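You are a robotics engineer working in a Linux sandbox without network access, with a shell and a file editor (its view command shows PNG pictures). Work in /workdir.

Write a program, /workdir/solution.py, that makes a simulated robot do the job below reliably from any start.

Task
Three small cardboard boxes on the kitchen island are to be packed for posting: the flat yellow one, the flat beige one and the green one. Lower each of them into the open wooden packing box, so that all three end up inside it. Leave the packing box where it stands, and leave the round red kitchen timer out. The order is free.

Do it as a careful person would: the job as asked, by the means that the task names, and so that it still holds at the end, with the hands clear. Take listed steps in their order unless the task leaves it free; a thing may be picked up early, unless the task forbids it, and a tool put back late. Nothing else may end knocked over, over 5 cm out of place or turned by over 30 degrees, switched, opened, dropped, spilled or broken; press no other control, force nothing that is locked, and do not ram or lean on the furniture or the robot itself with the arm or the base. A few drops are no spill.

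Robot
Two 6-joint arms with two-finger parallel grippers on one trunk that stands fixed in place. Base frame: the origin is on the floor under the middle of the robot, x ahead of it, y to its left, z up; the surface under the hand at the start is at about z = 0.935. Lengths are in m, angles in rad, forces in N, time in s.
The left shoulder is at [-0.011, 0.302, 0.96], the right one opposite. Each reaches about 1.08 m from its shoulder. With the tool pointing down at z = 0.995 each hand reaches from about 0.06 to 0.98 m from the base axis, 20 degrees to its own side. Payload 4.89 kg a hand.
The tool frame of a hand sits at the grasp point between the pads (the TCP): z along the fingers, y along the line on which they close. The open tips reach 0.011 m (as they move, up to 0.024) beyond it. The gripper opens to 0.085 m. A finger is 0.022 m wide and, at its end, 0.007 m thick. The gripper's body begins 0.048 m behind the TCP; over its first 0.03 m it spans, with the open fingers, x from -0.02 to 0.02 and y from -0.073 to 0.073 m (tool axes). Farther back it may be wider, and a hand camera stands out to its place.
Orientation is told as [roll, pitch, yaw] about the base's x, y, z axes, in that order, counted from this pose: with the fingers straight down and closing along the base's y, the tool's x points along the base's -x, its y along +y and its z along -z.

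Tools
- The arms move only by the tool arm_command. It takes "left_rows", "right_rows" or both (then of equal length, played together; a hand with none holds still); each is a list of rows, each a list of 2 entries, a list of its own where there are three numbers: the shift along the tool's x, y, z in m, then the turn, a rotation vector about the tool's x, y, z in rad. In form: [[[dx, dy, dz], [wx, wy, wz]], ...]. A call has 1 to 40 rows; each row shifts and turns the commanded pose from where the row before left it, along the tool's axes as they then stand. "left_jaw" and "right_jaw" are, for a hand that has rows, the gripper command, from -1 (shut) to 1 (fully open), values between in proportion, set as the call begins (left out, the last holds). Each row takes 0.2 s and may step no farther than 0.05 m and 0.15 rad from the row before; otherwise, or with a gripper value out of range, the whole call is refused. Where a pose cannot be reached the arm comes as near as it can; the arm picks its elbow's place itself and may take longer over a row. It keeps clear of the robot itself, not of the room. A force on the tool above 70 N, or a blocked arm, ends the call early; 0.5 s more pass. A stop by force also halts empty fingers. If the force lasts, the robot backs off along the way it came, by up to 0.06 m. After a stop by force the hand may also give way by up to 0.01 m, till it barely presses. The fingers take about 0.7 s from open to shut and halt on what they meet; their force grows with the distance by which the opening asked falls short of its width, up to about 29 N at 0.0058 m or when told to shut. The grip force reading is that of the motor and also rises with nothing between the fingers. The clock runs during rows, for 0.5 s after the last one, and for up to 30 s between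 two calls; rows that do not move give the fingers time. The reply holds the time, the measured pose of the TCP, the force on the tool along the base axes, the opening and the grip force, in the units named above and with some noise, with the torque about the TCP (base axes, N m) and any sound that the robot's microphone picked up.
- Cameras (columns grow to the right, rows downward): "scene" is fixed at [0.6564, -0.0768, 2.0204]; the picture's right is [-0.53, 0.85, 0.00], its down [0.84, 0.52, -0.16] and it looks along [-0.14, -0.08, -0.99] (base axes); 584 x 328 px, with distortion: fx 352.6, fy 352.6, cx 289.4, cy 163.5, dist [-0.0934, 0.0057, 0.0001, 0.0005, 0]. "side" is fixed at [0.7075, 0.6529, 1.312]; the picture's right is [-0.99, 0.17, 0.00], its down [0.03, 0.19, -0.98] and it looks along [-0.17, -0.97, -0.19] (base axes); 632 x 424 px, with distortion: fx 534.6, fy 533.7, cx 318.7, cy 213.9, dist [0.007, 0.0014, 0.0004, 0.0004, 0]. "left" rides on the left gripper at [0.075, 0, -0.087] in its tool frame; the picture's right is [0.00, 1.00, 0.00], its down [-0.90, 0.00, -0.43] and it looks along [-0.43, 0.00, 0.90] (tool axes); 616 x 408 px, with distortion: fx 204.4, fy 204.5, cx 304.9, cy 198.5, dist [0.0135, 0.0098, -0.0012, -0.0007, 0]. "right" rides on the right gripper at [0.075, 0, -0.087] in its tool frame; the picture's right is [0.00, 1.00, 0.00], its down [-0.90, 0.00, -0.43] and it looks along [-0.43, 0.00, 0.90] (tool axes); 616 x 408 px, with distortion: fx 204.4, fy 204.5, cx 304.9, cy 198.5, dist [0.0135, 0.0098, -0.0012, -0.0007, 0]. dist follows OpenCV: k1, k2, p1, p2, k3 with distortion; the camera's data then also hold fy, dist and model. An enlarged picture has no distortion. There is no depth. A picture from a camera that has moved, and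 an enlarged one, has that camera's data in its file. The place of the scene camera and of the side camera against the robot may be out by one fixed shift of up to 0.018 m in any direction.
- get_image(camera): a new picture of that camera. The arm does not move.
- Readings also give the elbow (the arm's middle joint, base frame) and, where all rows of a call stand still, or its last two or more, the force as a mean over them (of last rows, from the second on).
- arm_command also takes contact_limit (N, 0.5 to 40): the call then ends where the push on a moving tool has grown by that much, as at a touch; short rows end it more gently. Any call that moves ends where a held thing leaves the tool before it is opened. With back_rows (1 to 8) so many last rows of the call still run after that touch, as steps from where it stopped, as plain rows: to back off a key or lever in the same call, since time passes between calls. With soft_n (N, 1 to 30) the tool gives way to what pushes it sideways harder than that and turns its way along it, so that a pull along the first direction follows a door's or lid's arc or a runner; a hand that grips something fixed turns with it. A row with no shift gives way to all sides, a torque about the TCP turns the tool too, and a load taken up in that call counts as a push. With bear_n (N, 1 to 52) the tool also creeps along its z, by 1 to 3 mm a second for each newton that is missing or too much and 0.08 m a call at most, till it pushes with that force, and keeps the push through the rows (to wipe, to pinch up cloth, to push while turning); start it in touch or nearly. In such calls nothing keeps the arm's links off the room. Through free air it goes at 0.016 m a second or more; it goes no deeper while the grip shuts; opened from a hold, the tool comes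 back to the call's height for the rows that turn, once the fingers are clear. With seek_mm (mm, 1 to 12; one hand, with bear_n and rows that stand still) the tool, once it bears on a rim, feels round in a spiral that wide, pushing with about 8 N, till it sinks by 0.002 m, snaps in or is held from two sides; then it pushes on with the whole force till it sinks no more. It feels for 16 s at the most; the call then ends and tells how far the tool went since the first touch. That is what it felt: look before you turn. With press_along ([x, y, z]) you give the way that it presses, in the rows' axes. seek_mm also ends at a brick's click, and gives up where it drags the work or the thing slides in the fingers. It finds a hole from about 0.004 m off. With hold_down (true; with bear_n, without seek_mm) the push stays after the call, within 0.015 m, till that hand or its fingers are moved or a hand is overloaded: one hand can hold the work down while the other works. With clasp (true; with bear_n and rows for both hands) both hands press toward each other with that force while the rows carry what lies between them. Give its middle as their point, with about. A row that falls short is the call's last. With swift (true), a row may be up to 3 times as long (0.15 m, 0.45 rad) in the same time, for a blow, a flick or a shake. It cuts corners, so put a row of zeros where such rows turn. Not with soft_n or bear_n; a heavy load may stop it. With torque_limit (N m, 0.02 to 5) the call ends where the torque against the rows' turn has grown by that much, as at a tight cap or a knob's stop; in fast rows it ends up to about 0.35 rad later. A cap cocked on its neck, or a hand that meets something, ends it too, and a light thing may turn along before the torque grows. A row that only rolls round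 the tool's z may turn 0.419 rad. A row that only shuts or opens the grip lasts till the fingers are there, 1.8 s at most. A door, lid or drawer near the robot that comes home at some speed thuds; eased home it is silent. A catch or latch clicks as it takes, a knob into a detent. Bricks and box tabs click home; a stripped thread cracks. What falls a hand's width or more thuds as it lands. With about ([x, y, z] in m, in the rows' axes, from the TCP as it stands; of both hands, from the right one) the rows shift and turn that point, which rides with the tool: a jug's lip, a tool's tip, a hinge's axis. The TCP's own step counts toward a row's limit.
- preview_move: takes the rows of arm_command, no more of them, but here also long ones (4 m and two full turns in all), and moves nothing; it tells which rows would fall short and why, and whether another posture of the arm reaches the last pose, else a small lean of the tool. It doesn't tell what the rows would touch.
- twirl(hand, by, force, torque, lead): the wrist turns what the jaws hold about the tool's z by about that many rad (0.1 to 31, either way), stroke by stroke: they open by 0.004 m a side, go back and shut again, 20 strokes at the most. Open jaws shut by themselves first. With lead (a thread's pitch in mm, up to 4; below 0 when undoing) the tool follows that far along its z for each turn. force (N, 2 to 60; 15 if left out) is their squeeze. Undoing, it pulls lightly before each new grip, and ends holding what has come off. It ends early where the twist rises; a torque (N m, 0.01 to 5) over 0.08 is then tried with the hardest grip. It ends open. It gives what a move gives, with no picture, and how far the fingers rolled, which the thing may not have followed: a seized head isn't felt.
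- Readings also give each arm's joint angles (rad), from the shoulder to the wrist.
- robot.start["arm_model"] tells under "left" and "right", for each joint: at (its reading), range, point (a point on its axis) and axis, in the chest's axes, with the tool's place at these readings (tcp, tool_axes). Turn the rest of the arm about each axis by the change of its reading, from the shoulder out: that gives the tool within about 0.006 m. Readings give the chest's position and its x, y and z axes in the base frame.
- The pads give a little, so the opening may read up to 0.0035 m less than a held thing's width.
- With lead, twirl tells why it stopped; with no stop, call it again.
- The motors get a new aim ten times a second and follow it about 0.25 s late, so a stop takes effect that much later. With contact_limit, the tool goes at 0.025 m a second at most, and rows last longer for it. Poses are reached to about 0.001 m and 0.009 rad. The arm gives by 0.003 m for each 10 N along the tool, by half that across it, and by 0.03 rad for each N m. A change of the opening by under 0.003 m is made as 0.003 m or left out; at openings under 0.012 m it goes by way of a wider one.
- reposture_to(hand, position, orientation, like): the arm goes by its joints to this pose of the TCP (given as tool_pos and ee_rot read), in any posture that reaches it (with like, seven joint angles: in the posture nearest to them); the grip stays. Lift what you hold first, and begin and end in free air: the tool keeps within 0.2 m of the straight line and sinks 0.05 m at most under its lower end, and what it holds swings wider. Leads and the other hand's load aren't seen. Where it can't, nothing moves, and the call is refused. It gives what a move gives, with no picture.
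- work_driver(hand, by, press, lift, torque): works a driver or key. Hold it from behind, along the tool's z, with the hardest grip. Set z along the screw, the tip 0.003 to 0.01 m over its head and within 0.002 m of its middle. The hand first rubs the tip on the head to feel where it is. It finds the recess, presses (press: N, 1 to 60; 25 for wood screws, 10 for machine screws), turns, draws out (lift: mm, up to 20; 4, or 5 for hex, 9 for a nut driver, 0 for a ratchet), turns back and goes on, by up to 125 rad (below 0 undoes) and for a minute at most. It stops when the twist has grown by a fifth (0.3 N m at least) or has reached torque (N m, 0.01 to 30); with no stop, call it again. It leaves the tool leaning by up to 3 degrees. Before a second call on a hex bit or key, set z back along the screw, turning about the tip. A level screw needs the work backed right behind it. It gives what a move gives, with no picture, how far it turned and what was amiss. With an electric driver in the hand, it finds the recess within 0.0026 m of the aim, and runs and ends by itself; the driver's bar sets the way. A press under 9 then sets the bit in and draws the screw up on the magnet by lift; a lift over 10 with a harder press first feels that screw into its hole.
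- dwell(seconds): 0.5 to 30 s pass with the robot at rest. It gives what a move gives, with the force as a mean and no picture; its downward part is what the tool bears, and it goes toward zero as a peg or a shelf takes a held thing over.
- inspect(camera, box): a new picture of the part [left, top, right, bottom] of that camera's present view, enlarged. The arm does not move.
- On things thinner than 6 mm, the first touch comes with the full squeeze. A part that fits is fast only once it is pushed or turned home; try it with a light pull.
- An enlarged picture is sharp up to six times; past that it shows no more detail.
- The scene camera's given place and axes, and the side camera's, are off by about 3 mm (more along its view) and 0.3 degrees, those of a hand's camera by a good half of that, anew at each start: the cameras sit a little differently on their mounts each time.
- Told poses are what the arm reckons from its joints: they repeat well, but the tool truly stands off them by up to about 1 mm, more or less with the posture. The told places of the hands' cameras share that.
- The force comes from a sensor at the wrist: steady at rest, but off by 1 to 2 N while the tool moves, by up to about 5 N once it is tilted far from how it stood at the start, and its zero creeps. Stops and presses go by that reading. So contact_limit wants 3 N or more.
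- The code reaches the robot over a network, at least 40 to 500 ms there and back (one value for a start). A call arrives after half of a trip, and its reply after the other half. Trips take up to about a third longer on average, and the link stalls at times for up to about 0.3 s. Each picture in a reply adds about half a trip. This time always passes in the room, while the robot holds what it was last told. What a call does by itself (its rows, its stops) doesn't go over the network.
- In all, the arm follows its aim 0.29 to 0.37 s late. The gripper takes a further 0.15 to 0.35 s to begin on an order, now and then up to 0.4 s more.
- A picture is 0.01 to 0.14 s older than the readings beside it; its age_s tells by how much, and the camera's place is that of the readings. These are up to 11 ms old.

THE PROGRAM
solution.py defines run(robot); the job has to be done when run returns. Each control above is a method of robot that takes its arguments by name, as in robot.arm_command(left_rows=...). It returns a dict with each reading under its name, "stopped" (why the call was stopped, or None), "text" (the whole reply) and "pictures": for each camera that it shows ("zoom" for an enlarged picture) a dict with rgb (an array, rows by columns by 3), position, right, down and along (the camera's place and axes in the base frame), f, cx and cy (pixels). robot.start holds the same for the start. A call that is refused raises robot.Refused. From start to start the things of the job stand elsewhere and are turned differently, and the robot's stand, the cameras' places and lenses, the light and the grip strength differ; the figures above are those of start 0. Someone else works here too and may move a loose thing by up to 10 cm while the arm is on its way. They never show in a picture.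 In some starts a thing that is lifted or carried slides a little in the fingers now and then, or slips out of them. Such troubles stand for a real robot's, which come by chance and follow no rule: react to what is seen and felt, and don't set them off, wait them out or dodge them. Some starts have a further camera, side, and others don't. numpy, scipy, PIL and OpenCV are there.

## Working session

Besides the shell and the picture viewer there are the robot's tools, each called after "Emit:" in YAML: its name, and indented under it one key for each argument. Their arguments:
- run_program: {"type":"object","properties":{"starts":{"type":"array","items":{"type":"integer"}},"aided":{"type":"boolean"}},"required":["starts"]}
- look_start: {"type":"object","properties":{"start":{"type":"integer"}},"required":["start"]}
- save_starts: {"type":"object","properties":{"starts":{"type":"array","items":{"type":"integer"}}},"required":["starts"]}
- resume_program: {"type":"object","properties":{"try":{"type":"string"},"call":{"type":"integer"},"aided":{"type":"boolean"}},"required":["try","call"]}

Start 0 reads:
t: 0.0
left_tool_pos: [0.3823, 0.0702, 1.2255]
left_ee_rot: [0.002, 0.002, 0.001]
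left_force: [0.0, 0.0, 0.0]
left_wrist_torque: [0.0, 0.0, 0.0]
left_width: 0.0852
left_finger_force: 0.0
left_joint angles: [0.541, -0.061, 0.0, 1.419, 1.354, 1.571, 0.543]
left_elbow: [0.0341, 0.4279, 1.3839]
right_tool_pos: [0.3678, -0.2988, 1.3224]
right_ee_rot: [0.0, 0.0, 0.0]
right_force: [0.0, 0.0, 0.0]
right_wrist_torque: [0.0, 0.0, 0.0]
right_width: 0.0852
right_finger_force: 0.0
right_joint angles: [-0.042, -0.321, 0.0, 1.353, 1.033, 1.571, -0.042]
right_elbow: [-0.073, -0.4071, 1.3631]
chest position: [0.0, -0.0, 0.96]
chest axes: [[1.0, 0.0, 0.0], [0.0, 1.0, 0.0], [0.0, 0.0, 1.0]]
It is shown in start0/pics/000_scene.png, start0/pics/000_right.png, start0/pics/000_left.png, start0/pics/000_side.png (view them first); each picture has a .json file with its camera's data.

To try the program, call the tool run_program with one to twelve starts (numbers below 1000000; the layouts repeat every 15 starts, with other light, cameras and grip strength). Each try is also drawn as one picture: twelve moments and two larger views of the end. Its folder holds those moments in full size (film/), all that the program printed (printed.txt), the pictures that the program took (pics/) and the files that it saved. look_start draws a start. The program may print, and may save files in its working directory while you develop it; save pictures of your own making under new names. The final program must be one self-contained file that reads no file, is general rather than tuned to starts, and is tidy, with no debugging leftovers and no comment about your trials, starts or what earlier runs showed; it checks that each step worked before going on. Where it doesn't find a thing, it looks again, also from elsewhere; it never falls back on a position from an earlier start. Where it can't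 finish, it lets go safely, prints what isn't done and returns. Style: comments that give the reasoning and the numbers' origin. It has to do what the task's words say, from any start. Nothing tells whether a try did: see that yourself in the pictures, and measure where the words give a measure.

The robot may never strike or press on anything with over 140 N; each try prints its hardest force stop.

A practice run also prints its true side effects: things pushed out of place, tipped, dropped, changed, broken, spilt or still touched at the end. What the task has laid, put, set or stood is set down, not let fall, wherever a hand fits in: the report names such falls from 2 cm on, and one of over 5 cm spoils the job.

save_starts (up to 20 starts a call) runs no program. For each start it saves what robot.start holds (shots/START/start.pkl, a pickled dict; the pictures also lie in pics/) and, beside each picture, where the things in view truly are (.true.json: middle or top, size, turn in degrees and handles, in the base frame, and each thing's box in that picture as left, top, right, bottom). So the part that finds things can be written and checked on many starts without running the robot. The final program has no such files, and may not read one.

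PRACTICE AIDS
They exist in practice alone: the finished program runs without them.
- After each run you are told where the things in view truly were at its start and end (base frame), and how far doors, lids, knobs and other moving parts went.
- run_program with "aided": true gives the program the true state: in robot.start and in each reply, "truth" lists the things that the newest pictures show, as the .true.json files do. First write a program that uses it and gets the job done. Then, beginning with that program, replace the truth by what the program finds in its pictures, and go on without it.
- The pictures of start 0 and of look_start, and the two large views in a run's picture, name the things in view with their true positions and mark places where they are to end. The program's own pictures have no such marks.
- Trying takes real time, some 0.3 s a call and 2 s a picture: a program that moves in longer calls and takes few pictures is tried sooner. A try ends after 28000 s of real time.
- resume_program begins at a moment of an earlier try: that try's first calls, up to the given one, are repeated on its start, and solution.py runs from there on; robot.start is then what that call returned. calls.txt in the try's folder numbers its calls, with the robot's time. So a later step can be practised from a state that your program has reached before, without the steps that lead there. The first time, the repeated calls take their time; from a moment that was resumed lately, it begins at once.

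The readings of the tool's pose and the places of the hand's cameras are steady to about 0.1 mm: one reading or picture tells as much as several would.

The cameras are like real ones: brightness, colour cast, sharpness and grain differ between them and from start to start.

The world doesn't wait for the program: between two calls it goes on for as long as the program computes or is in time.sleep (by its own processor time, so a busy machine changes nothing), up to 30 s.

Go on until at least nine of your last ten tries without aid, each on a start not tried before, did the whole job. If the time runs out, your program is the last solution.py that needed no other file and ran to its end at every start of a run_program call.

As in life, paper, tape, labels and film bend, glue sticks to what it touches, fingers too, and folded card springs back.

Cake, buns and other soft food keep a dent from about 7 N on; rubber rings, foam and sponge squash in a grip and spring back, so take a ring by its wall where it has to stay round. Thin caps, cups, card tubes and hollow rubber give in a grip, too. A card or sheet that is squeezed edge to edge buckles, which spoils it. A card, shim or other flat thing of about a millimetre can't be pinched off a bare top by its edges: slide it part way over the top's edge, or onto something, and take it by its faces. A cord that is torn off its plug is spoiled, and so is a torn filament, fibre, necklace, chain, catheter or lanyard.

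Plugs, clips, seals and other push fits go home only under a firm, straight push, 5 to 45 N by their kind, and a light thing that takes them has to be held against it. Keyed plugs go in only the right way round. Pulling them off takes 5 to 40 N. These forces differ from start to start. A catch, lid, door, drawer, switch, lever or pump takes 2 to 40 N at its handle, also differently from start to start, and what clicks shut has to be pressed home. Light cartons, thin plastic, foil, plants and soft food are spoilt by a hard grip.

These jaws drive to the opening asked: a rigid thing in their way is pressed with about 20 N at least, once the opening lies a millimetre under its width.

```bash
cd /workdir; ls -laR . | head -50; cat start0/pics/*.json; nproc; python3 -c "import cv2, scipy, numpy; print(cv2.__version__, scipy.__version__, numpy.__version__)"; python3 --version
```

```text
.:
total 16
drwxr-xr-x  4 agent agent 4096 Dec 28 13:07 .
drwxr-xr-x 22 root  root  4096 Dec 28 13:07 ..
drwxr-xr-x  2 agent agent 4096 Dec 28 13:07 pics
drwxr-xr-x  3 agent agent 4096 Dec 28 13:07 start0

./pics:
total 8
drwxr-xr-x 2 agent agent 4096 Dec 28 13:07 .
drwxr-xr-x 4 agent agent 4096 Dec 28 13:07 ..

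./start0:
total 12
drwxr-xr-x 3 agent agent 4096 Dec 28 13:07 .
drwxr-xr-x 4 agent agent 4096 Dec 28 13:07 ..
drwxr-xr-x 2 agent agent 4096 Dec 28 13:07 pics

./start0/pics:
total 1424
drwxr-xr-x 2 agent agent   4096 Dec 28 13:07 .
drwxr-xr-x 3 agent agent   4096 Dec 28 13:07 ..
-rw-r--r-- 1 agent agent    274 Jan  1  1970 000_left.json
-rw-r--r-- 1 agent agent 341445 Jan  1  1970 000_left.png
-rw-r--r-- 1 agent agent    264 Jan  1  1970 000_right.json
-rw-r--r-- 1 agent agent 341919 Jan  1  1970 000_right.png
-rw-r--r-- 1 agent agent    276 Jan  1  1970 000_scene.json
-rw-r--r-- 1 agent agent 316392 Jan  1  1970 000_scene.png
-rw-r--r-- 1 agent agent    272 Jan  1  1970 000_side.json
-rw-r--r-- 1 agent agent 422757 Jan  1  1970 000_side.png
{"position": [0.3067, 0.0707, 1.3129], "right": [-0.0009, 1.0, 0.0007], "down": [0.9031, 0.0005, 0.4294], "along": [0.4294, 0.0011, -0.9031], "f": 204.4, "cx": 304.9, "cy": 198.5, "fy": 204.5, "dist": [0.0135, 0.0098, -0.0012, -0.0007, 0], "model": "radial", "age_s": 0.032}{"position": [0.2926, -0.2987, 1.4096], "right": [0.0, 1.0, 0.0], "down": [0.9024, -0.0, 0.431], "along": [0.431, 0.0001, -0.9024], "f": 204.4, "cx": 304.9, "cy": 198.5, "fy": 204.5, "dist": [0.0135, 0.0098, -0.0012, -0.0007, 0], "model": "radial", "age_s": 0.031}{"position": [0.6564, -0.0768, 2.0204], "right": [-0.5256, 0.8507, 0.0], "down": [0.8397, 0.5188, -0.1608], "along": [-0.1368, -0.0845, -0.987], "f": 352.6, "cx": 289.4, "cy": 163.5, "fy": 352.6, "dist": [-0.0934, 0.0057, 0.0001, 0.0005, 0], "model": "radial", "age_s": 0.041}{"position": [0.7075, 0.6529, 1.312], "right": [-0.9851, 0.172, 0.0], "down": [0.0334, 0.1915, -0.9809], "along": [-0.1687, -0.9663, -0.1944], "f": 534.6, "cx": 318.7, "cy": 213.9, "fy": 533.7, "dist": [0.007, 0.0014, 0.0004, 0.0004, 0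], "model": "radial", "age_s": 0.044}2
4.12.0 1.16.1 2.3.5
Python 3.13.15
```

View /workdir/start0/pics/000_scene.png

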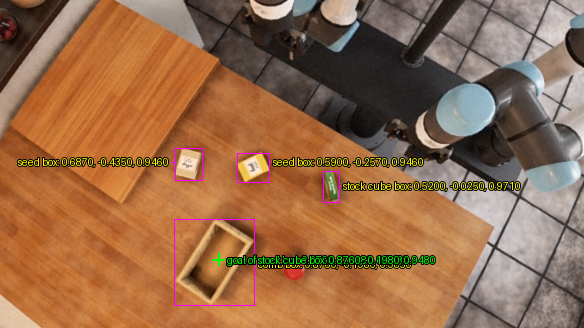

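View /workdir/start0/pics/000_right.png

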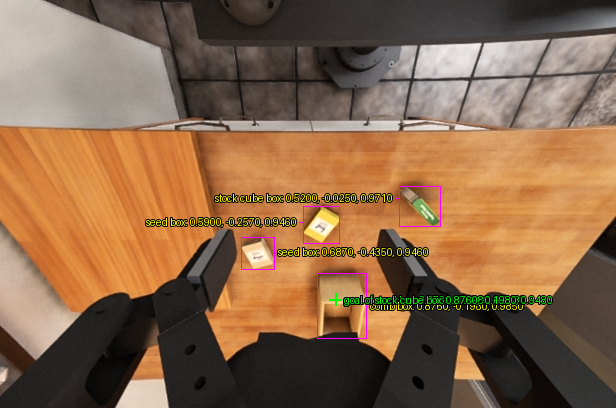

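View /workdir/start0/pics/000_left.png

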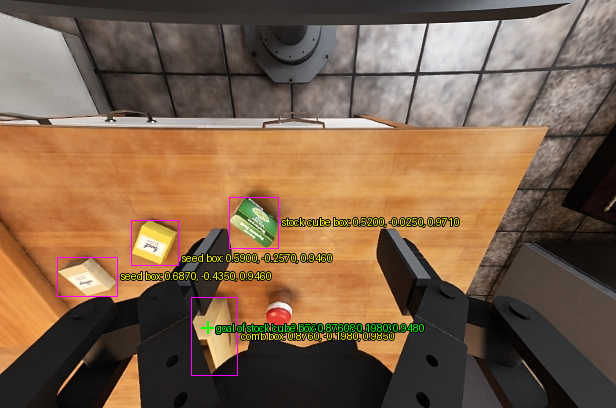

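View /workdir/start0/pics/000_side.png

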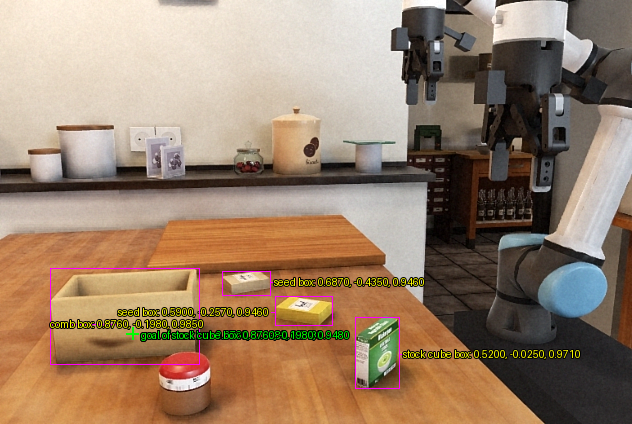

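Emit:
save_starts:
  starts: [0,1,2,3,4,5,6,7,8,9,10,11,12,13,14,15,16,17,18,19]

```text
shots/0: start.pkl, pics/000_scene.true.json, pics/000_right.true.json, pics/000_left.true.json, pics/000_side.true.json
shots/1: start.pkl, pics/000_scene.true.json, pics/000_right.true.json, pics/000_left.true.json, pics/000_side.true.json
shots/2: start.pkl, pics/000_scene.true.json, pics/000_right.true.json, pics/000_left.true.json, pics/000_side.true.json
shots/3: start.pkl, pics/000_scene.true.json, pics/000_right.true.json, pics/000_left.true.json, pics/000_side.true.json
shots/4: start.pkl, pics/000_scene.true.json, pics/000_right.true.json, pics/000_left.true.json, pics/000_side.true.json
shots/5: start.pkl, pics/000_scene.true.json, pics/000_right.true.json, pics/000_left.true.json, pics/000_side.true.json
shots/6: start.pkl, pics/000_scene.true.json, pics/000_right.true.json, pics/000_left.true.json, pics/000_side.true.json
shots/7: start.pkl, pics/000_scene.true.json, pics/000_right.true.json, pics/000_left.true.json, pics/000_side.true.json
shots/8: start.pkl, pics/000_scene.true.json, pics/000_right.true.json, pics/000_left.true.json, pics/000_side.true.json
shots/9: start.pkl, pics/000_scene.true.json, pics/000_right.true.json, pics/000_left.true.json, pics/000_side.true.json
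shots/10: start.pkl, pics/000_scene.true.json, pics/000_right.true.json, pics/000_left.true.json, pics/000_side.true.json
shots/11: start.pkl, pics/000_scene.true.json, pics/000_right.true.json, pics/000_left.true.json, pics/000_side.true.json
shots/12: start.pkl, pics/000_scene.true.json, pics/000_right.true.json, pics/000_left.true.json, pics/000_side.true.json
shots/13: start.pkl, pics/000_scene.true.json, pics/000_right.true.json, pics/000_left.true.json, pics/000_side.true.json
shots/14: start.pkl, pics/000_scene.true.json, pics/000_right.true.json, pics/000_left.true.json, pics/000_side.true.json
shots/15: start.pkl, pics/000_scene.true.json, pics/000_right.true.json, pics/000_left.true.json, pics/000_side.true.json
shots/16: start.pkl, pics/000_scene.true.json, pics/000_right.true.json, pics/000_left.true.json, pics/000_side.true.json
shots/17: start.pkl, pics/000_scene.true.json, pics/000_right.true.json, pics/000_left.true.json, pics/000_side.true.json
shots/18: start.pkl, pics/000_scene.true.json, pics/000_right.true.json, pics/000_left.true.json, pics/000_side.true.json
shots/19: start.pkl, pics/000_scene.true.json, pics/000_right.true.json, pics/000_left.true.json, pics/000_side.true.json
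```

```bash
cd /workdir; ls shots/0 shots/0/pics; cat shots/0/pics/000_scene.true.json; echo; python3 -c "
import pickle
s=pickle.load(open('shots/0/start.pkl','rb'))
for k,v in s.items():
    if k=='pictures':
        for c,p in v.items():
            print(c,{a:(b if a!='rgb' else (b.shape,b.dtype)) for a,b in p.items()})
    else: print(k,repr(v))
"
```

```text
shots/0:
pics
start.pkl

shots/0/pics:
000_left.json
000_left.png
000_left.true.json
000_right.json
000_right.png
000_right.true.json
000_scene.json
000_scene.png
000_scene.true.json
000_side.json
000_side.png
000_side.true.json
{"time_s": 0.0, "things": [{"name": "seed box", "centre": [0.59, -0.257, 0.946], "size": [0.06, 0.084, 0.022], "yaw": -122.0, "tilt": 0, "foot_top_z": [0.935, 0.957], "box": [237, 153, 269, 182]}, {"name": "comb box", "centre": [0.876, -0.198, 0.985], "size": [0.2, 0.12, 0.1], "yaw": 0.0, "tilt": 0, "foot_top_z": [0.935, 1.035], "box": [174, 219, 254, 305]}, {"name": "seed box", "centre": [0.687, -0.435, 0.946], "size": [0.06, 0.084, 0.022], "yaw": -72.0, "tilt": 0, "foot_top_z": [0.935, 0.957], "box": [175, 148, 202, 180]}, {"name": "stock cube box", "centre": [0.52, -0.025, 0.971], "size": [0.088, 0.024, 0.072], "yaw": -134.0, "tilt": 0, "foot_top_z": [0.935, 1.007], "box": [323, 171, 339, 202]}]}
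stopped None
text 't: 0.0\nleft_tool_pos: [0.3823, 0.0702, 1.2255]\nleft_ee_rot: [0.002, 0.002, 0.001]\nleft_force: [0.0, 0.0, 0.0]\nleft_wrist_torque: [0.0, 0.0, 0.0]\nleft_width: 0.0852\nleft_finger_force: 0.0\nleft_joint angles: [0.541, -0.061, 0.0, 1.419, 1.354, 1.571, 0.543]\nleft_elbow: [0.0341, 0.4279, 1.3839]\nright_tool_pos: [0.3678, -0.2988, 1.3224]\nright_ee_rot: [0.0, 0.0, 0.0]\nright_force: [0.0, 0.0, 0.0]\nright_wrist_torque: [0.0, 0.0, 0.0]\nright_width: 0.0852\nright_finger_force: 0.0\nright_joint angles: [-0.042, -0.321, 0.0, 1.353, 1.033, 1.571, -0.042]\nright_elbow: [-0.073, -0.4071, 1.3631]\nchest position: [0.0, -0.0, 0.96]\nchest axes: [[1.0, 0.0, 0.0], [0.0, 1.0, 0.0], [0.0, 0.0, 1.0]]'
t 0.0
left_tool_pos [0.3823, 0.0702, 1.2255]
left_ee_rot [0.002, 0.002, 0.001]
left_force [0.0, 0.0, 0.0]
left_wrist_torque [0.0, 0.0, 0.0]
left_width 0.0852
left_finger_force 0.0
left_joint angles [0.541, -0.061, 0.0, 1.419, 1.354, 1.571, 0.543]
left_elbow [0.0341, 0.4279, 1.3839]
right_tool_pos [0.3678, -0.2988, 1.3224]
right_ee_rot [0.0, 0.0, 0.0]
right_force [0.0, 0.0, 0.0]
right_wrist_torque [0.0, 0.0, 0.0]
right_width 0.0852
right_finger_force 0.0
right_joint angles [-0.042, -0.321, 0.0, 1.353, 1.033, 1.571, -0.042]
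right_elbow [-0.073, -0.4071, 1.3631]
chest position [0.0, -0.0, 0.96]
chest axes [[1.0, 0.0, 0.0], [0.0, 1.0, 0.0], [0.0, 0.0, 1.0]]
scene {'position': array([ 0.6564, -0.0768,  2.0204]), 'right': array([-0.5256,  0.8507,  0.    ]), 'down': array([ 0.8397,  0.5188, -0.1608]), 'along': array([-0.1368, -0.0845, -0.987 ]), 'f': 352.6, 'cx': 289.4, 'cy': 163.5, 'fy': 352.6, 'dist': array([-0.0934,  0.0057,  0.0001,  0.0005,  0.    ]), 'model': 'radial', 'age_s': 0.041, 'rgb': ((328, 584, 3), dtype('uint8'))}
right {'position': array([ 0.2926, -0.2987,  1.4096]), 'right': array([0., 1., 0.]), 'down': array([ 0.9024, -0.    ,  0.431 ]), 'along': array([ 4.310e-01,  1.000e-04, -9.024e-01]), 'f': 204.4, 'cx': 304.9, 'cy': 198.5, 'fy': 204.5, 'dist': array([ 0.0135,  0.0098, -0.0012, -0.0007,  0.    ]), 'model': 'radial', 'age_s': 0.031, 'rgb': ((408, 616, 3), dtype('uint8'))}
left {'position': array([0.3067, 0.0707, 1.3129]), 'right': array([-9.e-04,  1.e+00,  7.e-04]), 'down': array([9.031e-01, 5.000e-04, 4.294e-01]), 'along': array([ 0.4294,  0.0011, -0.9031]), 'f': 204.4, 'cx': 304.9, 'cy': 198.5, 'fy': 204.5, 'dist': array([ 0.0135,  0.0098, -0.0012, -0.0007,  0.    ]), 'model': 'radial', 'age_s': 0.032, 'rgb': ((408, 616, 3), dtype('uint8'))}
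side {'position': array([0.7075, 0.6529, 1.312 ]), 'right': array([-0.9851,  0.172 ,  0.    ]), 'down': array([ 0.0334,  0.1915, -0.9809]), 'along': array([-0.1687, -0.9663, -0.1944]), 'f': 534.6, 'cx': 318.7, 'cy': 213.9, 'fy': 533.7, 'dist': array([0.007 , 0.0014, 0.0004, 0.0004, 0.    ]), 'model': 'radial', 'age_s': 0.044, 'rgb': ((424, 632, 3), dtype('uint8'))}
arm_model {'left': {'at': [0.54105, -0.06196, 0.0, 1.41878, 1.35507, 1.57097, 0.54245], 'range': [[-2.96706, 2.96706], [-1.65806, 1.95477], [0.0, 0.0], [0.03491, 2.86234], [-1.15192, 4.76475], [-2.96706, 2.96706], [-3.05433, 3.05433]], 'point': [[0.06, 0.42, 0.0], [-0.0111, 0.3017, 0.0], [-0.0111, 0.3017, 0.0], [0.0338, 0.4275, 0.4242], [0.3622, 0.2303, 0.5074], [0.2968, 0.1214, 0.5074], [0.3824, 0.07, 0.4072]], 'axis': [[0.0, 0.0, -1.0], [0.515, 0.8572, 0.0], [0.0, 0.0, 0.0], [0.515, 0.8572, 0.0], [-0.515, -0.8572, 0.0], [0.8572, -0.515, -0.0018], [0.0015, -0.0011, 1.0]], 'slides': [False, False, False, False, False, False, False], 'tcp': [0.3822, 0.0702, 0.2652], 'tool_axes': [[-1.0, -0.0015, 0.0015], [-0.0015, 1.0, 0.0011], [-0.0015, 0.0011, -1.0]]}, 'right': {'at': [-0.04206, -0.32044, 0.0, 1.35298, 1.03254, 1.57097, -0.04241], 'range': [[-2.96706, 2.96706], [-1.65806, 1.95477], [0.0, 0.0], [0.03491, 2.86234], [-1.15192, 4.76475], [-2.96706, 2.96706], [-3.05433, 3.05433]], 'point': [[0.06, -0.42, 0.0], [0.0658, -0.2821, 0.0], [0.0658, -0.2821, 0.0], [-0.0735, -0.4074, 0.4034], [0.2628, -0.4215, 0.6043], [0.2681, -0.2946, 0.6043], [0.3681, -0.2989, 0.5043]], 'axis': [[0.0, 0.0, 1.0], [0.042, 0.9991, 0.0], [0.0, 0.0, 0.0], [0.042, 0.9991, 0.0], [-0.042, -0.9991, 0.0], [-0.9991, 0.042, -0.0001], [0.0001, -0.0002, -1.0]], 'slides': [False, False, False, False, False, False, False], 'tcp': [0.3681, -0.2989, 0.3623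], 'tool_axes': [[-1.0, -0.0003, -0.0001], [-0.0003, 1.0, -0.0002], [0.0001, -0.0002, -1.0]]}}
```

```bash
cd /workdir; mkdir -p dev; cat > dev/summ.py <<'E'
import pickle,json,glob,sys,numpy as np
for i in range(20):
    s=pickle.load(open(f'shots/{i}/start.pkl','rb'))
    print('==',i,list(s['pictures']),s['left_tool_pos'],s['right_tool_pos'],s['left_ee_rot'],s['right_ee_rot'],'scene',s['pictures']['scene']['position'],s['pictures']['scene']['f'],s['pictures']['scene']['rgb'].shape, s['pictures']['left']['f'], s['pictures']['left']['rgb'].shape, s['chest position'])
    seen={}
    for f in glob.glob(f'shots/{i}/pics/*.true.json'):
        for t in json.load(open(f))['things']:
            seen[(t['name'],tuple(t['centre']))]=t
    for k in sorted(seen): 
        t=seen[k]; print('   ',t['name'],t['centre'],t['size'],t['yaw'],t['tilt'],t['foot_top_z'], {a:b for a,b in t.items() if a not in('name','centre','size','yaw','tilt','foot_top_z','box')})
E
python3 dev/summ.py
python3 -c "
import pickle,numpy as np,cv2
ims=[]
for i in range(20):
    s=pickle.load(open(f'shots/{i}/start.pkl','rb'))
    im=s['pictures']['scene']['rgb']; im=cv2.resize(im,(584,328)); im=im[...,::-1].copy(); cv2.putText(im,str(i),(5,25),0,0.8,(0,255,255),2); ims.append(im)
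for k in range(2):
    sub=ims[k*9:(k+1)*9]
    cv2.imwrite(f'dev/scenes{k}.png',np.vstack([np.hstack(sub[r*3:r*3+3]) for r in range(3)]))
"
```

```text
== 0 ['scene', 'right', 'left', 'side'] [0.3823, 0.0702, 1.2255] [0.3678, -0.2988, 1.3224] [0.002, 0.002, 0.001] [0.0, 0.0, 0.0] scene [ 0.6564 -0.0768  2.0204] 352.6 (328, 584, 3) 204.4 (408, 616, 3) [0.0, -0.0, 0.96]
    comb box [0.876, -0.198, 0.985] [0.2, 0.12, 0.1] 0.0 0 [0.935, 1.035] {}
    seed box [0.59, -0.257, 0.946] [0.06, 0.084, 0.022] -122.0 0 [0.935, 0.957] {}
    seed box [0.687, -0.435, 0.946] [0.06, 0.084, 0.022] -72.0 0 [0.935, 0.957] {}
    stock cube box [0.52, -0.025, 0.971] [0.088, 0.024, 0.072] -134.0 0 [0.935, 1.007] {}
== 1 ['scene', 'right', 'left', 'side'] [0.3327, 0.2007, 1.3332] [0.3806, -0.0813, 1.2539] [0.002, 0.002, 0.0] [0.0, 0.0, 0.0] scene [0.7446 0.4035 2.0535] 409.8 (328, 584, 3) 204.4 (408, 616, 3) [-0.0001, -0.0001, 0.96]
    comb box [0.549, 0.127, 0.985] [0.2, 0.12, 0.1] -39.0 0 [0.935, 1.035] {}
    seed box [0.666, -0.064, 0.946] [0.06, 0.084, 0.022] 154.0 0 [0.935, 0.957] {}
    seed box [0.847, -0.252, 0.946] [0.06, 0.084, 0.022] -35.0 0 [0.935, 0.957] {}
    stock cube box [0.498, 0.416, 0.971] [0.088, 0.024, 0.072] -123.0 0 [0.935, 1.007] {}
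== 2 ['scene', 'right', 'left', 'side'] [0.4429, 0.1703, 1.2565] [0.3642, -0.1336, 1.2996] [0.0, 0.001, 0.0] [0.0, -0.002, 0.0] scene [0.5207 0.1799 2.0857] 279.8 (328, 584, 3) 204.4 (408, 616, 3) [-0.0, -0.0001, 0.96]
    comb box [0.456, 0.001, 0.985] [0.2, 0.12, 0.1] -171.0 0 [0.935, 1.035] {}Traceback (most recent call last):
  File "/workdir/dev/summ.py", line 10, in <module>
    t=seen[k]; print('   ',t['name'],t['centre'],t['size'],t['yaw'],t['tilt'],t['foot_top_z'], {a:b for a,b in t.items() if a not in('name','centre','size','yaw','tilt','foot_top_z','box')})
                                                 ~^^^^^^^^
KeyError: 'size'
```

View /workdir/dev/scenes0.png

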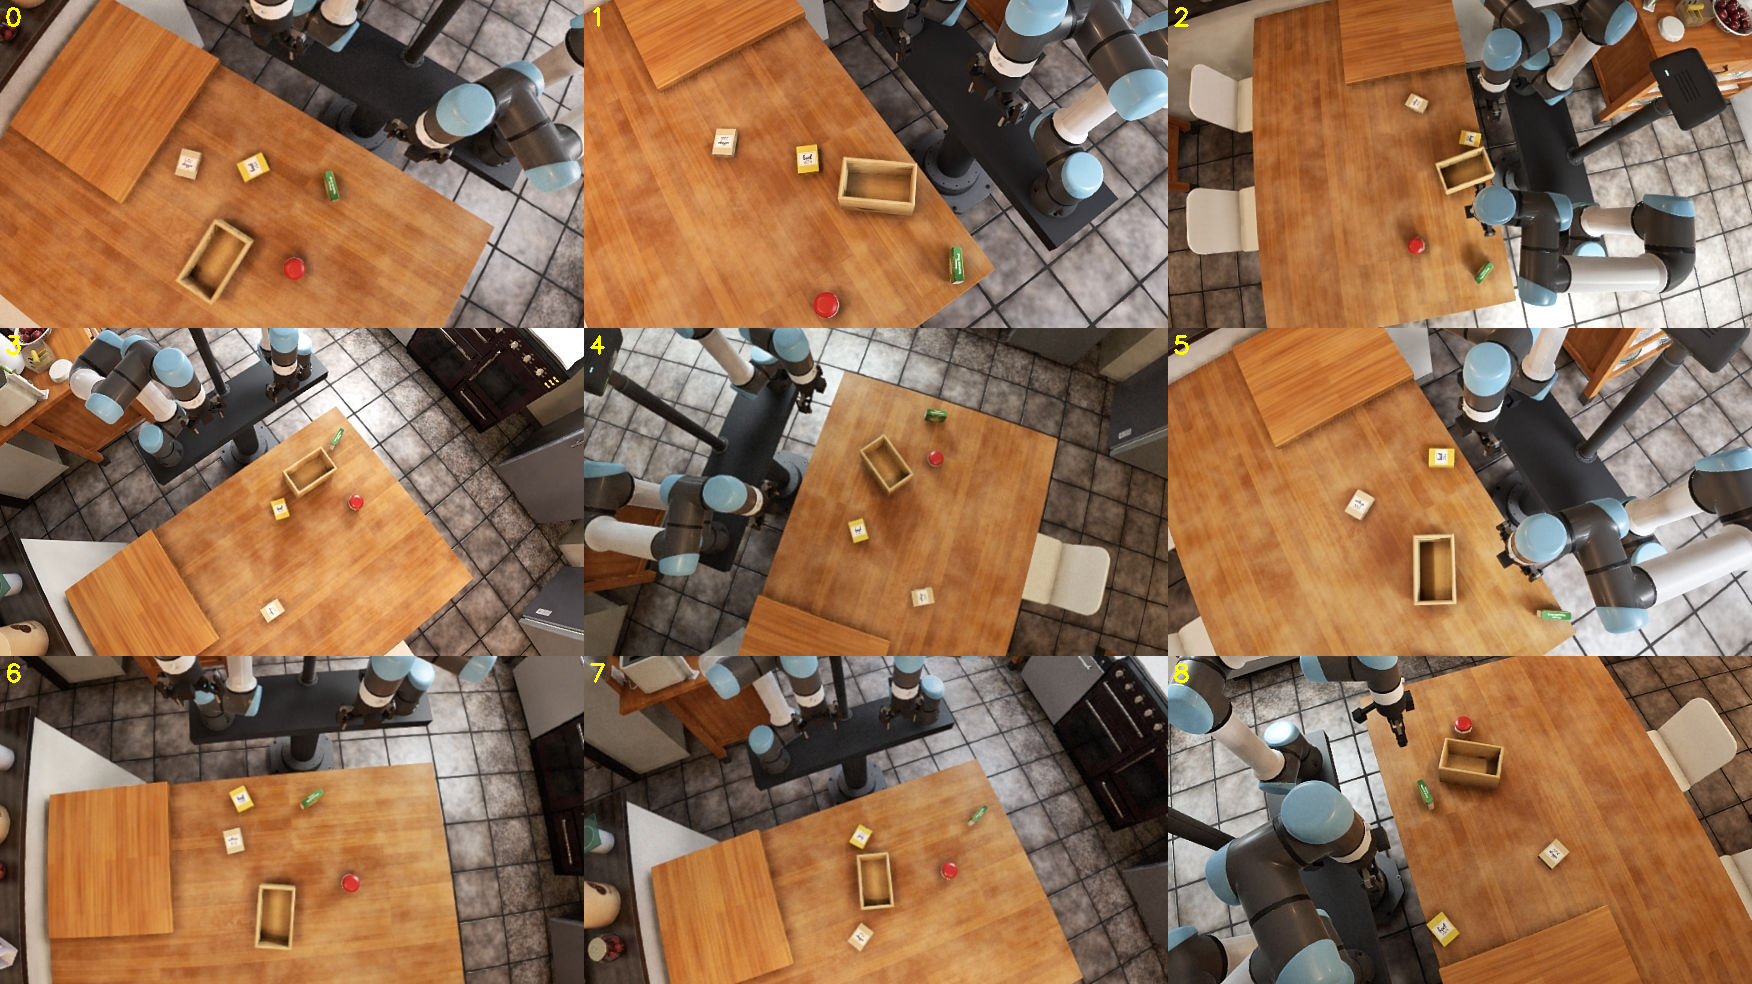

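View /workdir/dev/scenes1.png

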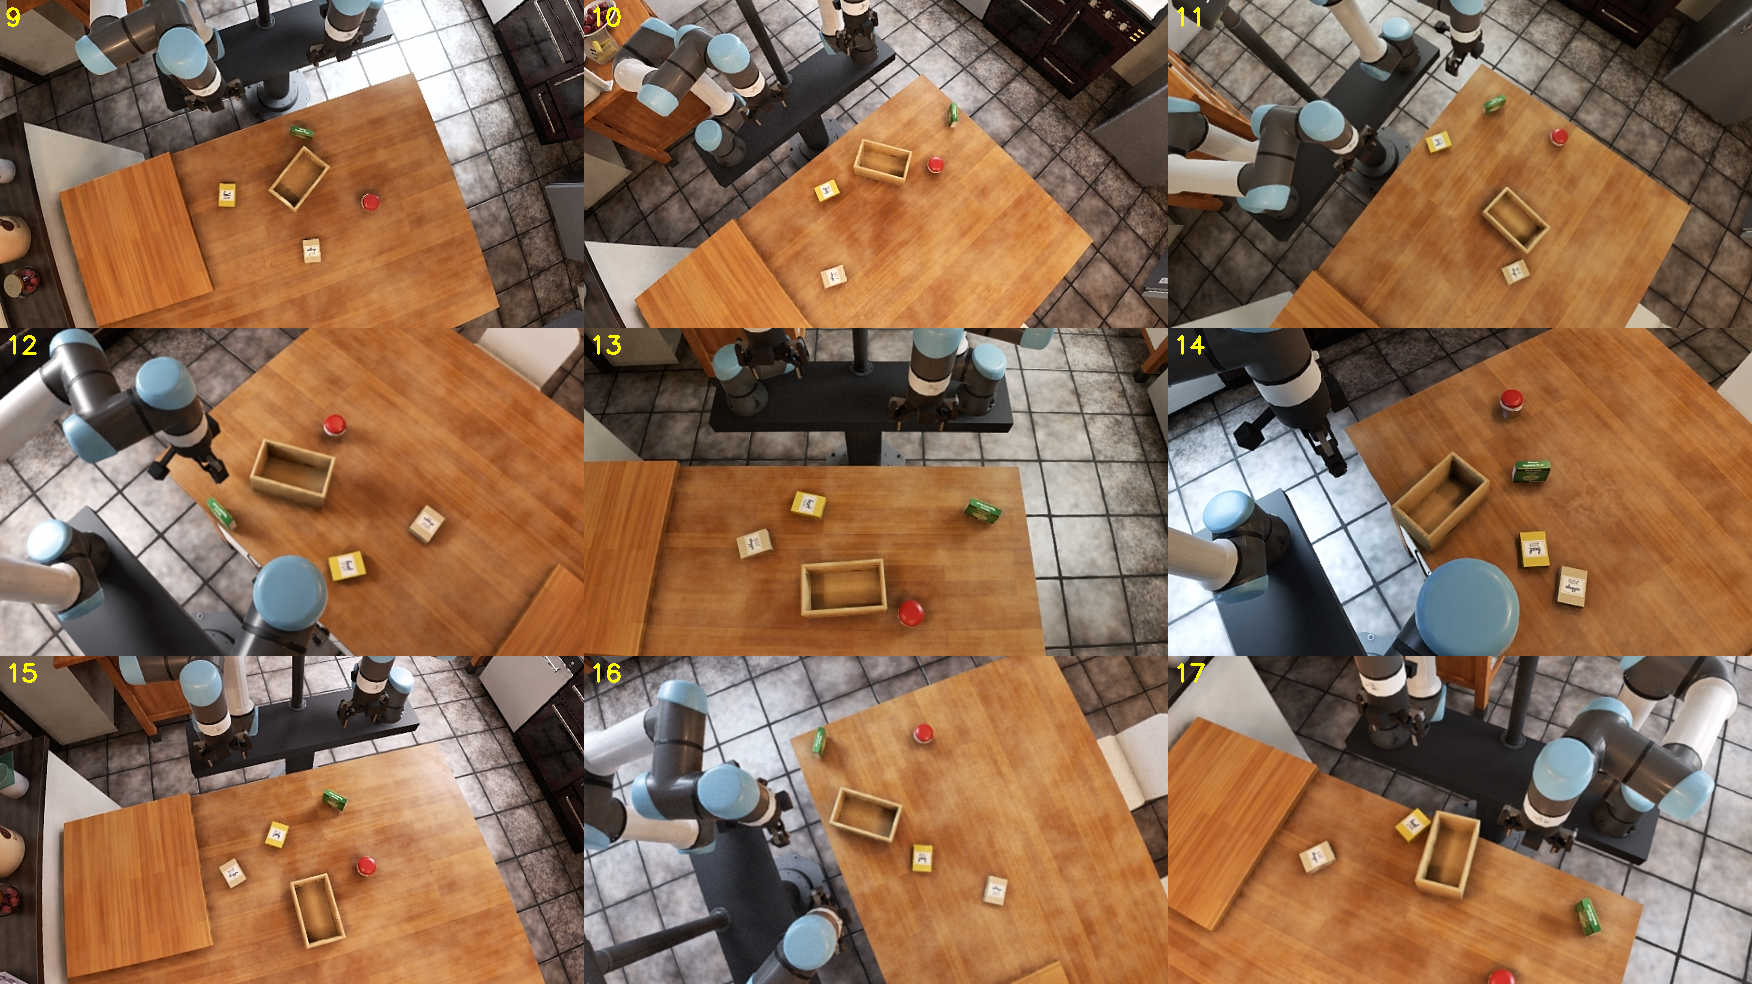

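```bash
cd /workdir; cat > dev/summ.py <<'E'
import pickle,json,glob,sys,numpy as np
for i in range(20):
    s=pickle.load(open(f'shots/{i}/start.pkl','rb'))
    print('==',i,len(s['pictures']),s['left_tool_pos'],s['right_tool_pos'],'scene',s['pictures']['scene']['position'],s['pictures']['scene']['f'],s['pictures']['scene']['rgb'].shape[:2], s['pictures']['left']['f'], s['pictures']['left']['rgb'].shape[:2])
    seen={}
    for f in glob.glob(f'shots/{i}/pics/*.true.json'):
        for t in json.load(open(f))['things']:
            seen[(t['name'],str(t.get('centre')))]=t
    for k in sorted(seen): 
        t=seen[k]; print('   ',[b for a,b in t.items() if a not in('box','tilt')])
E
python3 dev/summ.py
```

```text
== 0 4 [0.3823, 0.0702, 1.2255] [0.3678, -0.2988, 1.3224] scene [ 0.6564 -0.0768  2.0204] 352.6 (328, 584) 204.4 (408, 616)
    ['comb box', [0.876, -0.198, 0.985], [0.2, 0.12, 0.1], 0.0, [0.935, 1.035]]
    ['seed box', [0.59, -0.257, 0.946], [0.06, 0.084, 0.022], -122.0, [0.935, 0.957]]
    ['seed box', [0.687, -0.435, 0.946], [0.06, 0.084, 0.022], -72.0, [0.935, 0.957]]
    ['stock cube box', [0.52, -0.025, 0.971], [0.088, 0.024, 0.072], -134.0, [0.935, 1.007]]
== 1 4 [0.3327, 0.2007, 1.3332] [0.3806, -0.0813, 1.2539] scene [0.7446 0.4035 2.0535] 409.8 (328, 584) 204.4 (408, 616)
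    ['comb box', [0.549, 0.127, 0.985], [0.2, 0.12, 0.1], -39.0, [0.935, 1.035]]
    ['seed box', [0.666, -0.064, 0.946], [0.06, 0.084, 0.022], 154.0, [0.935, 0.957]]
    ['seed box', [0.847, -0.252, 0.946], [0.06, 0.084, 0.022], -35.0, [0.935, 0.957]]
    ['stock cube box', [0.498, 0.416, 0.971], [0.088, 0.024, 0.072], -123.0, [0.935, 1.007]]
== 2 4 [0.4429, 0.1703, 1.2565] [0.3642, -0.1336, 1.2996] scene [0.5207 0.1799 2.0857] 279.8 (328, 584) 204.4 (408, 616)
    ['comb box', [0.456, 0.001, 0.985], [0.2, 0.12, 0.1], -171.0, [0.935, 1.035]]
    ['dial', [0.695, 0.25, 0.983], 'turns', [0.0, 0.0, -1.0], [0.695, 0.25, 0.974], 0.0, [0.0, 355.0]]
    ['kitchen timer', [0.695, 0.25, 0.952], [0.062, 0.062, 0.034], -90.0, [0.935, 0.969]]
    ['seed box', [0.405, -0.134, 0.946], [0.06, 0.084, 0.022], 67.0, [0.935, 0.957]]
    ['seed box', [0.6, -0.337, 0.946], [0.06, 0.084, 0.022], -128.0, [0.935, 0.957]]
    ['stock cube box', [0.46, 0.394, 0.971], [0.088, 0.024, 0.072], -140.0, [0.935, 1.007]]
== 3 4 [0.3721, 0.112, 1.264] [0.3481, -0.1714, 1.3356] scene [ 0.8191 -0.1916  2.1215] 268.5 (328, 584) 204.4 (408, 616)
    ['comb box', [0.609, 0.064, 0.985], [0.2, 0.12, 0.1], 88.0, [0.935, 1.035]]
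    ['seed box', [0.659, -0.128, 0.946], [0.06, 0.084, 0.022], 72.0, [0.935, 0.957]]
    ['seed box', [0.983, -0.4, 0.946], [0.06, 0.084, 0.022], 178.0, [0.935, 0.957]]
    ['stock cube box', [0.552, 0.264, 0.971], [0.088, 0.024, 0.072], -66.0, [0.935, 1.007]]
== 4 4 [0.4394, 0.1783, 1.2572] [0.4315, -0.1964, 1.2507] scene [ 0.7637 -0.1887  2.1142] 287.4 (328, 584) 204.4 (408, 616)
    ['comb box', [0.721, 0.106, 0.985], [0.2, 0.12, 0.1], 143.0, [0.935, 1.035]]
    ['seed box', [0.696, -0.175, 0.946], [0.06, 0.084, 0.022], 35.0, [0.935, 0.957]]
    ['seed box', [1.018, -0.343, 0.946], [0.06, 0.084, 0.022], 117.0, [0.935, 0.957]]
    ['stock cube box', [0.854, 0.383, 0.971], [0.088, 0.024, 0.072], 11.0, [0.935, 1.007]]
== 5 4 [0.4393, 0.1788, 1.2256] [0.3764, -0.0974, 1.2938] scene [0.6067 0.1777 2.0833] 357.9 (328, 584) 204.4 (408, 616)
    ['comb box', [0.628, 0.097, 0.985], [0.2, 0.12, 0.1], 61.0, [0.935, 1.035]]
    ['dial', [0.78, 0.341, 0.983], 'turns', [0.0, 0.0, -1.0], [0.78, 0.341, 0.974], 0.0, [0.0, 355.0]]
    ['seed box', [0.426, -0.214, 0.946], [0.06, 0.084, 0.022], -122.0, [0.935, 0.957]]
    ['seed box', [0.738, -0.211, 0.946], [0.06, 0.084, 0.022], 121.0, [0.935, 0.957]]
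    ['stock cube box', [0.393, 0.393, 0.971], [0.088, 0.024, 0.072], -35.0, [0.935, 1.007]]
== 6 4 [0.3824, 0.066, 1.2621] [0.3235, -0.3471, 1.3512] scene [ 0.7498 -0.1654  2.004 ] 290.2 (328, 584) 204.4 (408, 616)
    ['comb box', [0.912, -0.223, 0.985], [0.2, 0.12, 0.1], -9.0, [0.935, 1.035]]
    ['seed box', [0.492, -0.316, 0.946], [0.06, 0.084, 0.022], 112.0, [0.935, 0.957]]
    ['seed box', [0.644, -0.354, 0.946], [0.06, 0.084, 0.022], 99.0, [0.935, 0.957]]
    ['stock cube box', [0.522, -0.059, 0.971], [0.088, 0.024, 0.072], 120.0, [0.935, 1.007]]
== 7 4 [0.3756, 0.0977, 1.2822] [0.3517, -0.1642, 1.3346] scene [ 0.8986 -0.1736  2.0778] 279.1 (328, 584) 204.4 (408, 616)
    ['comb box', [0.818, -0.154, 0.985], [0.2, 0.12, 0.1], -15.0, [0.935, 1.035]]
    ['seed box', [0.626, -0.144, 0.946], [0.06, 0.084, 0.022], -140.0, [0.935, 0.957]]
    ['seed box', [0.992, -0.274, 0.946], [0.06, 0.084, 0.022], -147.0, [0.935, 0.957]]
    ['stock cube box', [0.713, 0.341, 0.971], [0.088, 0.024, 0.072], -63.0, [0.935, 1.007]]
== 8 4 [0.4549, 0.1338, 1.226] [0.3181, -0.2224, 1.3398] scene [ 0.4299 -0.3983  1.9955] 332.1 (328, 584) 204.4 (408, 616)
    ['comb box', [0.66, 0.087, 0.985], [0.2, 0.12, 0.1], -29.0, [0.935, 1.035]]
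    ['dial', [0.689, 0.25, 0.983], 'turns', [0.0, 0.0, -1.0], [0.689, 0.25, 0.974], 0.0, [0.0, 355.0]]
    ['kitchen timer', [0.689, 0.25, 0.952], [0.062, 0.062, 0.034], -90.0, [0.935, 0.969]]
    ['seed box', [0.399, -0.387, 0.946], [0.06, 0.084, 0.022], 22.0, [0.935, 0.957]]
    ['seed box', [0.809, -0.286, 0.946], [0.06, 0.084, 0.022], 113.0, [0.935, 0.957]]
    ['stock cube box', [0.48, 0.036, 0.971], [0.088, 0.024, 0.072], -83.0, [0.935, 1.007]]
== 9 4 [0.3794, 0.081, 1.2658] [0.4039, -0.2482, 1.2756] scene [ 0.6951 -0.1547  2.0016] 277.9 (328, 584) 204.4 (408, 616)
    ['comb box', [0.663, -0.106, 0.985], [0.2, 0.12, 0.1], 122.0, [0.935, 1.035]]
    ['seed box', [0.63, -0.379, 0.946], [0.06, 0.084, 0.022], 70.0, [0.935, 0.957]]
    ['seed box', [0.929, -0.148, 0.946], [0.06, 0.084, 0.022], 76.0, [0.935, 0.957]]
    ['stock cube box', [0.503, -0.038, 0.971], [0.088, 0.024, 0.072], 56.0, [0.935, 1.007]]
== 10 4 [0.3504, 0.1686, 1.3329] [0.3462, -0.1753, 1.3011] scene [ 0.8633 -0.2026  2.0781] 288.7 (328, 584) 204.4 (408, 616)
    ['comb box', [0.62, 0.045, 0.985], [0.2, 0.12, 0.1], 34.0, [0.935, 1.035]]
    ['seed box', [0.553, -0.189, 0.946], [0.06, 0.084, 0.022], 164.0, [0.935, 0.957]]
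    ['seed box', [0.821, -0.371, 0.946], [0.06, 0.084, 0.022], 157.0, [0.935, 0.957]]
    ['stock cube box', [0.654, 0.413, 0.971], [0.088, 0.024, 0.072], 138.0, [0.935, 1.007]]
== 11 4 [0.4488, 0.3358, 1.2477] [0.3826, -0.0647, 1.2256] scene [ 0.7271 -0.0872  2.0727] 307.8 (328, 584) 204.4 (408, 616)
    ['comb box', [0.866, 0.077, 0.985], [0.2, 0.12, 0.1], -8.0, [0.935, 1.035]]
    ['seed box', [0.474, 0.153, 0.946], [0.06, 0.084, 0.022], 148.0, [0.935, 0.957]]
    ['seed box', [0.975, -0.063, 0.946], [0.06, 0.084, 0.022], 149.0, [0.935, 0.957]]
    ['stock cube box', [0.559, 0.395, 0.971], [0.088, 0.024, 0.072], 64.0, [0.935, 1.007]]
== 12 4 [0.4431, 0.1694, 1.249] [0.3539, -0.1594, 1.3001] scene [ 0.318  -0.1836  2.0155] 409.8 (328, 584) 204.4 (408, 616)
    ['comb box', [0.635, 0.094, 0.985], [0.2, 0.12, 0.1], -63.0, [0.935, 1.035]]
    ['seed box', [0.555, -0.174, 0.946], [0.06, 0.084, 0.022], -124.0, [0.935, 0.957]]
    ['seed box', [0.791, -0.257, 0.946], [0.06, 0.084, 0.022], -86.0, [0.935, 0.957]]
    ['stock cube box', [0.425, 0.157, 0.971], [0.088, 0.024, 0.072], 87.0, [0.935, 1.007]]
== 13 4 [0.4493, 0.1521, 1.2257] [0.3543, -0.1597, 1.2875] scene [0.9116 0.0405 1.9438] 377.6 (328, 584) 204.4 (408, 616)
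    ['comb box', [0.773, -0.022, 0.985], [0.2, 0.12, 0.1], 94.0, [0.935, 1.035]]
    ['seed box', [0.535, -0.133, 0.946], [0.06, 0.084, 0.022], -12.0, [0.935, 0.957]]
    ['seed box', [0.65, -0.274, 0.946], [0.06, 0.084, 0.022], -160.0, [0.935, 0.957]]
    ['stock cube box', [0.561, 0.347, 0.971], [0.088, 0.024, 0.072], -114.0, [0.935, 1.007]]
== 14 4 [0.3307, 0.2022, 1.3408] [0.3584, -0.1466, 1.2864] scene [ 0.318  -0.2018  1.8787] 409.8 (328, 584) 204.4 (408, 616)
    ['comb box', [0.508, 0.175, 0.985], [0.2, 0.12, 0.1], -166.0, [0.935, 1.035]]
    ['seed box', [0.634, -0.031, 0.946], [0.06, 0.084, 0.022], 151.0, [0.935, 0.957]]
    ['seed box', [0.654, -0.149, 0.946], [0.06, 0.084, 0.022], 135.0, [0.935, 0.957]]
    ['stock cube box', [0.743, 0.133, 0.971], [0.088, 0.024, 0.072], -30.0, [0.935, 1.007]]
== 15 4 [0.3837, 0.0601, 1.2266] [0.4385, -0.3492, 1.2589] scene [ 0.9133 -0.3054  1.9795] 302.3 (328, 584) 204.4 (408, 616)
    ['comb box', [0.876, -0.198, 0.985], [0.2, 0.12, 0.1], 0.0, [0.935, 1.035]]
    ['seed box', [0.59, -0.257, 0.946], [0.06, 0.084, 0.022], -122.0, [0.935, 0.957]]
    ['seed box', [0.687, -0.435, 0.946], [0.06, 0.084, 0.022], -72.0, [0.935, 0.957]]
    ['stock cube box', [0.52, -0.025, 0.971], [0.088, 0.024, 0.072], -134.0, [0.935, 1.007]]
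== 16 4 [0.3554, 0.1565, 1.3361] [0.3763, -0.0946, 1.2809] scene [ 0.5189 -0.0278  2.1189] 358.3 (328, 584) 204.4 (408, 616)
    ['comb box', [0.549, 0.127, 0.985], [0.2, 0.12, 0.1], -39.0, [0.935, 1.035]]
    ['seed box', [0.666, -0.064, 0.946], [0.06, 0.084, 0.022], 154.0, [0.935, 0.957]]
    ['seed box', [0.847, -0.252, 0.946], [0.06, 0.084, 0.022], -35.0, [0.935, 0.957]]
    ['stock cube box', [0.498, 0.416, 0.971], [0.088, 0.024, 0.072], -123.0, [0.935, 1.007]]
== 17 4 [0.4376, 0.1822, 1.2637] [0.3562, -0.1522, 1.3304] scene [0.7556 0.1581 2.028 ] 409.8 (328, 584) 204.4 (408, 616)
    ['comb box', [0.456, 0.001, 0.985], [0.2, 0.12, 0.1], -171.0, [0.935, 1.035]]
    ['dial', [0.695, 0.25, 0.983], 'turns', [0.0, 0.0, -1.0], [0.695, 0.25, 0.974], 0.0, [0.0, 355.0]]
    ['kitchen timer', [0.695, 0.25, 0.952], [0.062, 0.062, 0.034], -90.0, [0.935, 0.969]]
    ['seed box', [0.405, -0.134, 0.946], [0.06, 0.084, 0.022], 67.0, [0.935, 0.957]]
    ['seed box', [0.6, -0.337, 0.946], [0.06, 0.084, 0.022], -128.0, [0.935, 0.957]]
    ['stock cube box', [0.46, 0.394, 0.971], [0.088, 0.024, 0.072], -140.0, [0.935, 1.007]]
== 18 4 [0.3624, 0.1385, 1.2689] [0.3623, -0.1368, 1.3233] scene [ 0.9361 -0.3147  2.0698] 274.1 (328, 584) 204.4 (408, 616)
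    ['comb box', [0.609, 0.064, 0.985], [0.2, 0.12, 0.1], 88.0, [0.935, 1.035]]
    ['seed box', [0.659, -0.128, 0.946], [0.06, 0.084, 0.022], 72.0, [0.935, 0.957]]
    ['seed box', [0.983, -0.4, 0.946], [0.06, 0.084, 0.022], 178.0, [0.935, 0.957]]
    ['stock cube box', [0.552, 0.264, 0.971], [0.088, 0.024, 0.072], -66.0, [0.935, 1.007]]
== 19 4 [0.3458, 0.1767, 1.3383] [0.3529, -0.1608, 1.2941] scene [0.6389 0.0254 2.1576] 293.7 (328, 584) 204.4 (408, 616)
    ['comb box', [0.721, 0.106, 0.985], [0.2, 0.12, 0.1], 143.0, [0.935, 1.035]]
    ['seed box', [0.696, -0.175, 0.946], [0.06, 0.084, 0.022], 35.0, [0.935, 0.957]]
    ['seed box', [1.018, -0.343, 0.946], [0.06, 0.084, 0.022], 117.0, [0.935, 0.957]]
    ['stock cube box', [0.854, 0.383, 0.971], [0.088, 0.024, 0.072], 11.0, [0.935, 1.007]]
```

```bash
cd /workdir; cat > dev/base.py <<'E'
import numpy as np, cv2, pickle, time
from scipy.spatial.transform import Rotation as Rot
DOWN=np.diag([-1.,1.,-1.])
def rz(a): return Rot.from_rotvec([0,0,a]).as_matrix()
class B:
    def __init__(s,robot):
        s.r=robot; s.last=robot.start; s.log=[]
    def pose(s,h):
        return np.array(s.last[h+'_tool_pos']), Rot.from_euler('xyz',s.last[h+'_ee_rot']).as_matrix()@DOWN
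    def rows(s,h,p,R,step=0.04,turn=0.12):
        p0,R0=s.pose(h); w=Rot.from_matrix(R0.T@R).as_rotvec()
        n=int(max(1,np.ceil(np.linalg.norm(p-p0)/step),np.ceil(np.linalg.norm(w)/turn)))
        rows=[]
        for i in range(n):
            Ri=R0@Rot.from_rotvec(w*i/n).as_matrix()
            rows.append([(Ri.T@(p-p0)/n).tolist(),(w/n).tolist()])
        return rows
    def move(s,h,p,R,step=0.04,**kw):
        t0=time.time()
        s.last=s.r.arm_command(**{h+'_rows':s.rows(h,np.array(p,float),R,step)},**kw)
        p1,R1=s.pose(h)
        print('move',h,np.round(p,4),'->',p1,'roterr',np.round(Rot.from_matrix(R1@R.T).as_rotvec(),4),s.last['stopped'],'t',s.last['t'],'F',s.last[h+'_force'],'w',s.last[h+'_width'],s.last[h+'_finger_force'],list(s.last.get('pictures',{})),round(time.time()-t0,1))
        return s.last
    def jaw(s,h,w,n=5):
        s.last=s.r.arm_command(**{h+'_rows':[[[0,0,0],[0,0,0]]]*n,h+'_jaw':float(np.clip(w/0.085*2-1,-1,1))})
        print('jaw',w,'t',s.last['t'],'w',s.last[h+'_width'],s.last[h+'_finger_force'],s.last[h+'_force'],s.last['stopped'])
        return s.last
E
cat dev/base.py > solution.py; cat >> solution.py <<'E'
def run(robot):
    b=B(robot)
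    T=robot.start['truth']; print(T)
    h='right'
    y=[t for t in T if t['name']=='seed box' and t['centre'][0]<0.62][0]
    c=np.array(y['centre']); R=rz(np.radians(y['yaw']+90))@DOWN
    r=b.move(h,[c[0],c[1],1.10],R); print(r['text']); print(r.keys())
    r=robot.get_image(camera='right'); print(r['text'], r.keys())
    z=robot.inspect(camera='right',box=[205,100,405,240]); print(z['text']); print({k:(v if k!='rgb' else v.shape) for k,v in z['pictures']['zoom'].items()})
    z=robot.inspect(camera='scene',box=[160,130,360,320]); print({k:(v if k!='rgb' else v.shape) for k,v in z['pictures']['zoom'].items()})
    b.jaw(h,0.075)
    b.move(h,[c[0],c[1],0.99],R)
    b.move(h,[c[0],c[1],0.959],R,contact_limit=5)
    robot.get_image(camera='right')
    for w in [0.066,0.062,0.058,0.054,0.0]: b.jaw(h,w)
    robot.get_image(camera='right')
    b.move(h,[c[0],c[1],1.08],R)
    robot.get_image(camera='right')
    R=rz(np.pi/2)@DOWN
    b.move(h,[0.6,0.1,1.08],R)
    robot.inspect(camera='side',box=[200,0,560,380])
    R=DOWN
    b.move(h,[0.6,0.1,1.08],R)
    robot.inspect(camera='side',box=[200,0,560,380])
    R=rz(-np.pi/2)@DOWN
    b.move(h,[0.6,-0.2,1.08],R)
    print(robot.preview_move(right_rows=b.rows(h,np.array([0.876,-0.198,1.08]),R,step=0.02)))
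    print(robot.preview_move(right_rows=b.rows(h,np.array([1.1,-0.198,1.08]),R,step=0.02))['text'])
    b.move(h,[0.866,-0.198,1.08],R)
    robot.get_image(camera='right')
    b.move(h,[0.866,-0.198,0.95],R,contact_limit=5)
    robot.get_image(camera='right')
    robot.inspect(camera='side',box=[0,150,300,400])
    b.jaw(h,0.07)
    b.move(h,[0.866,-0.198,1.08],R)
    robot.get_image(camera='right')
E
```

```text
(no output)
```

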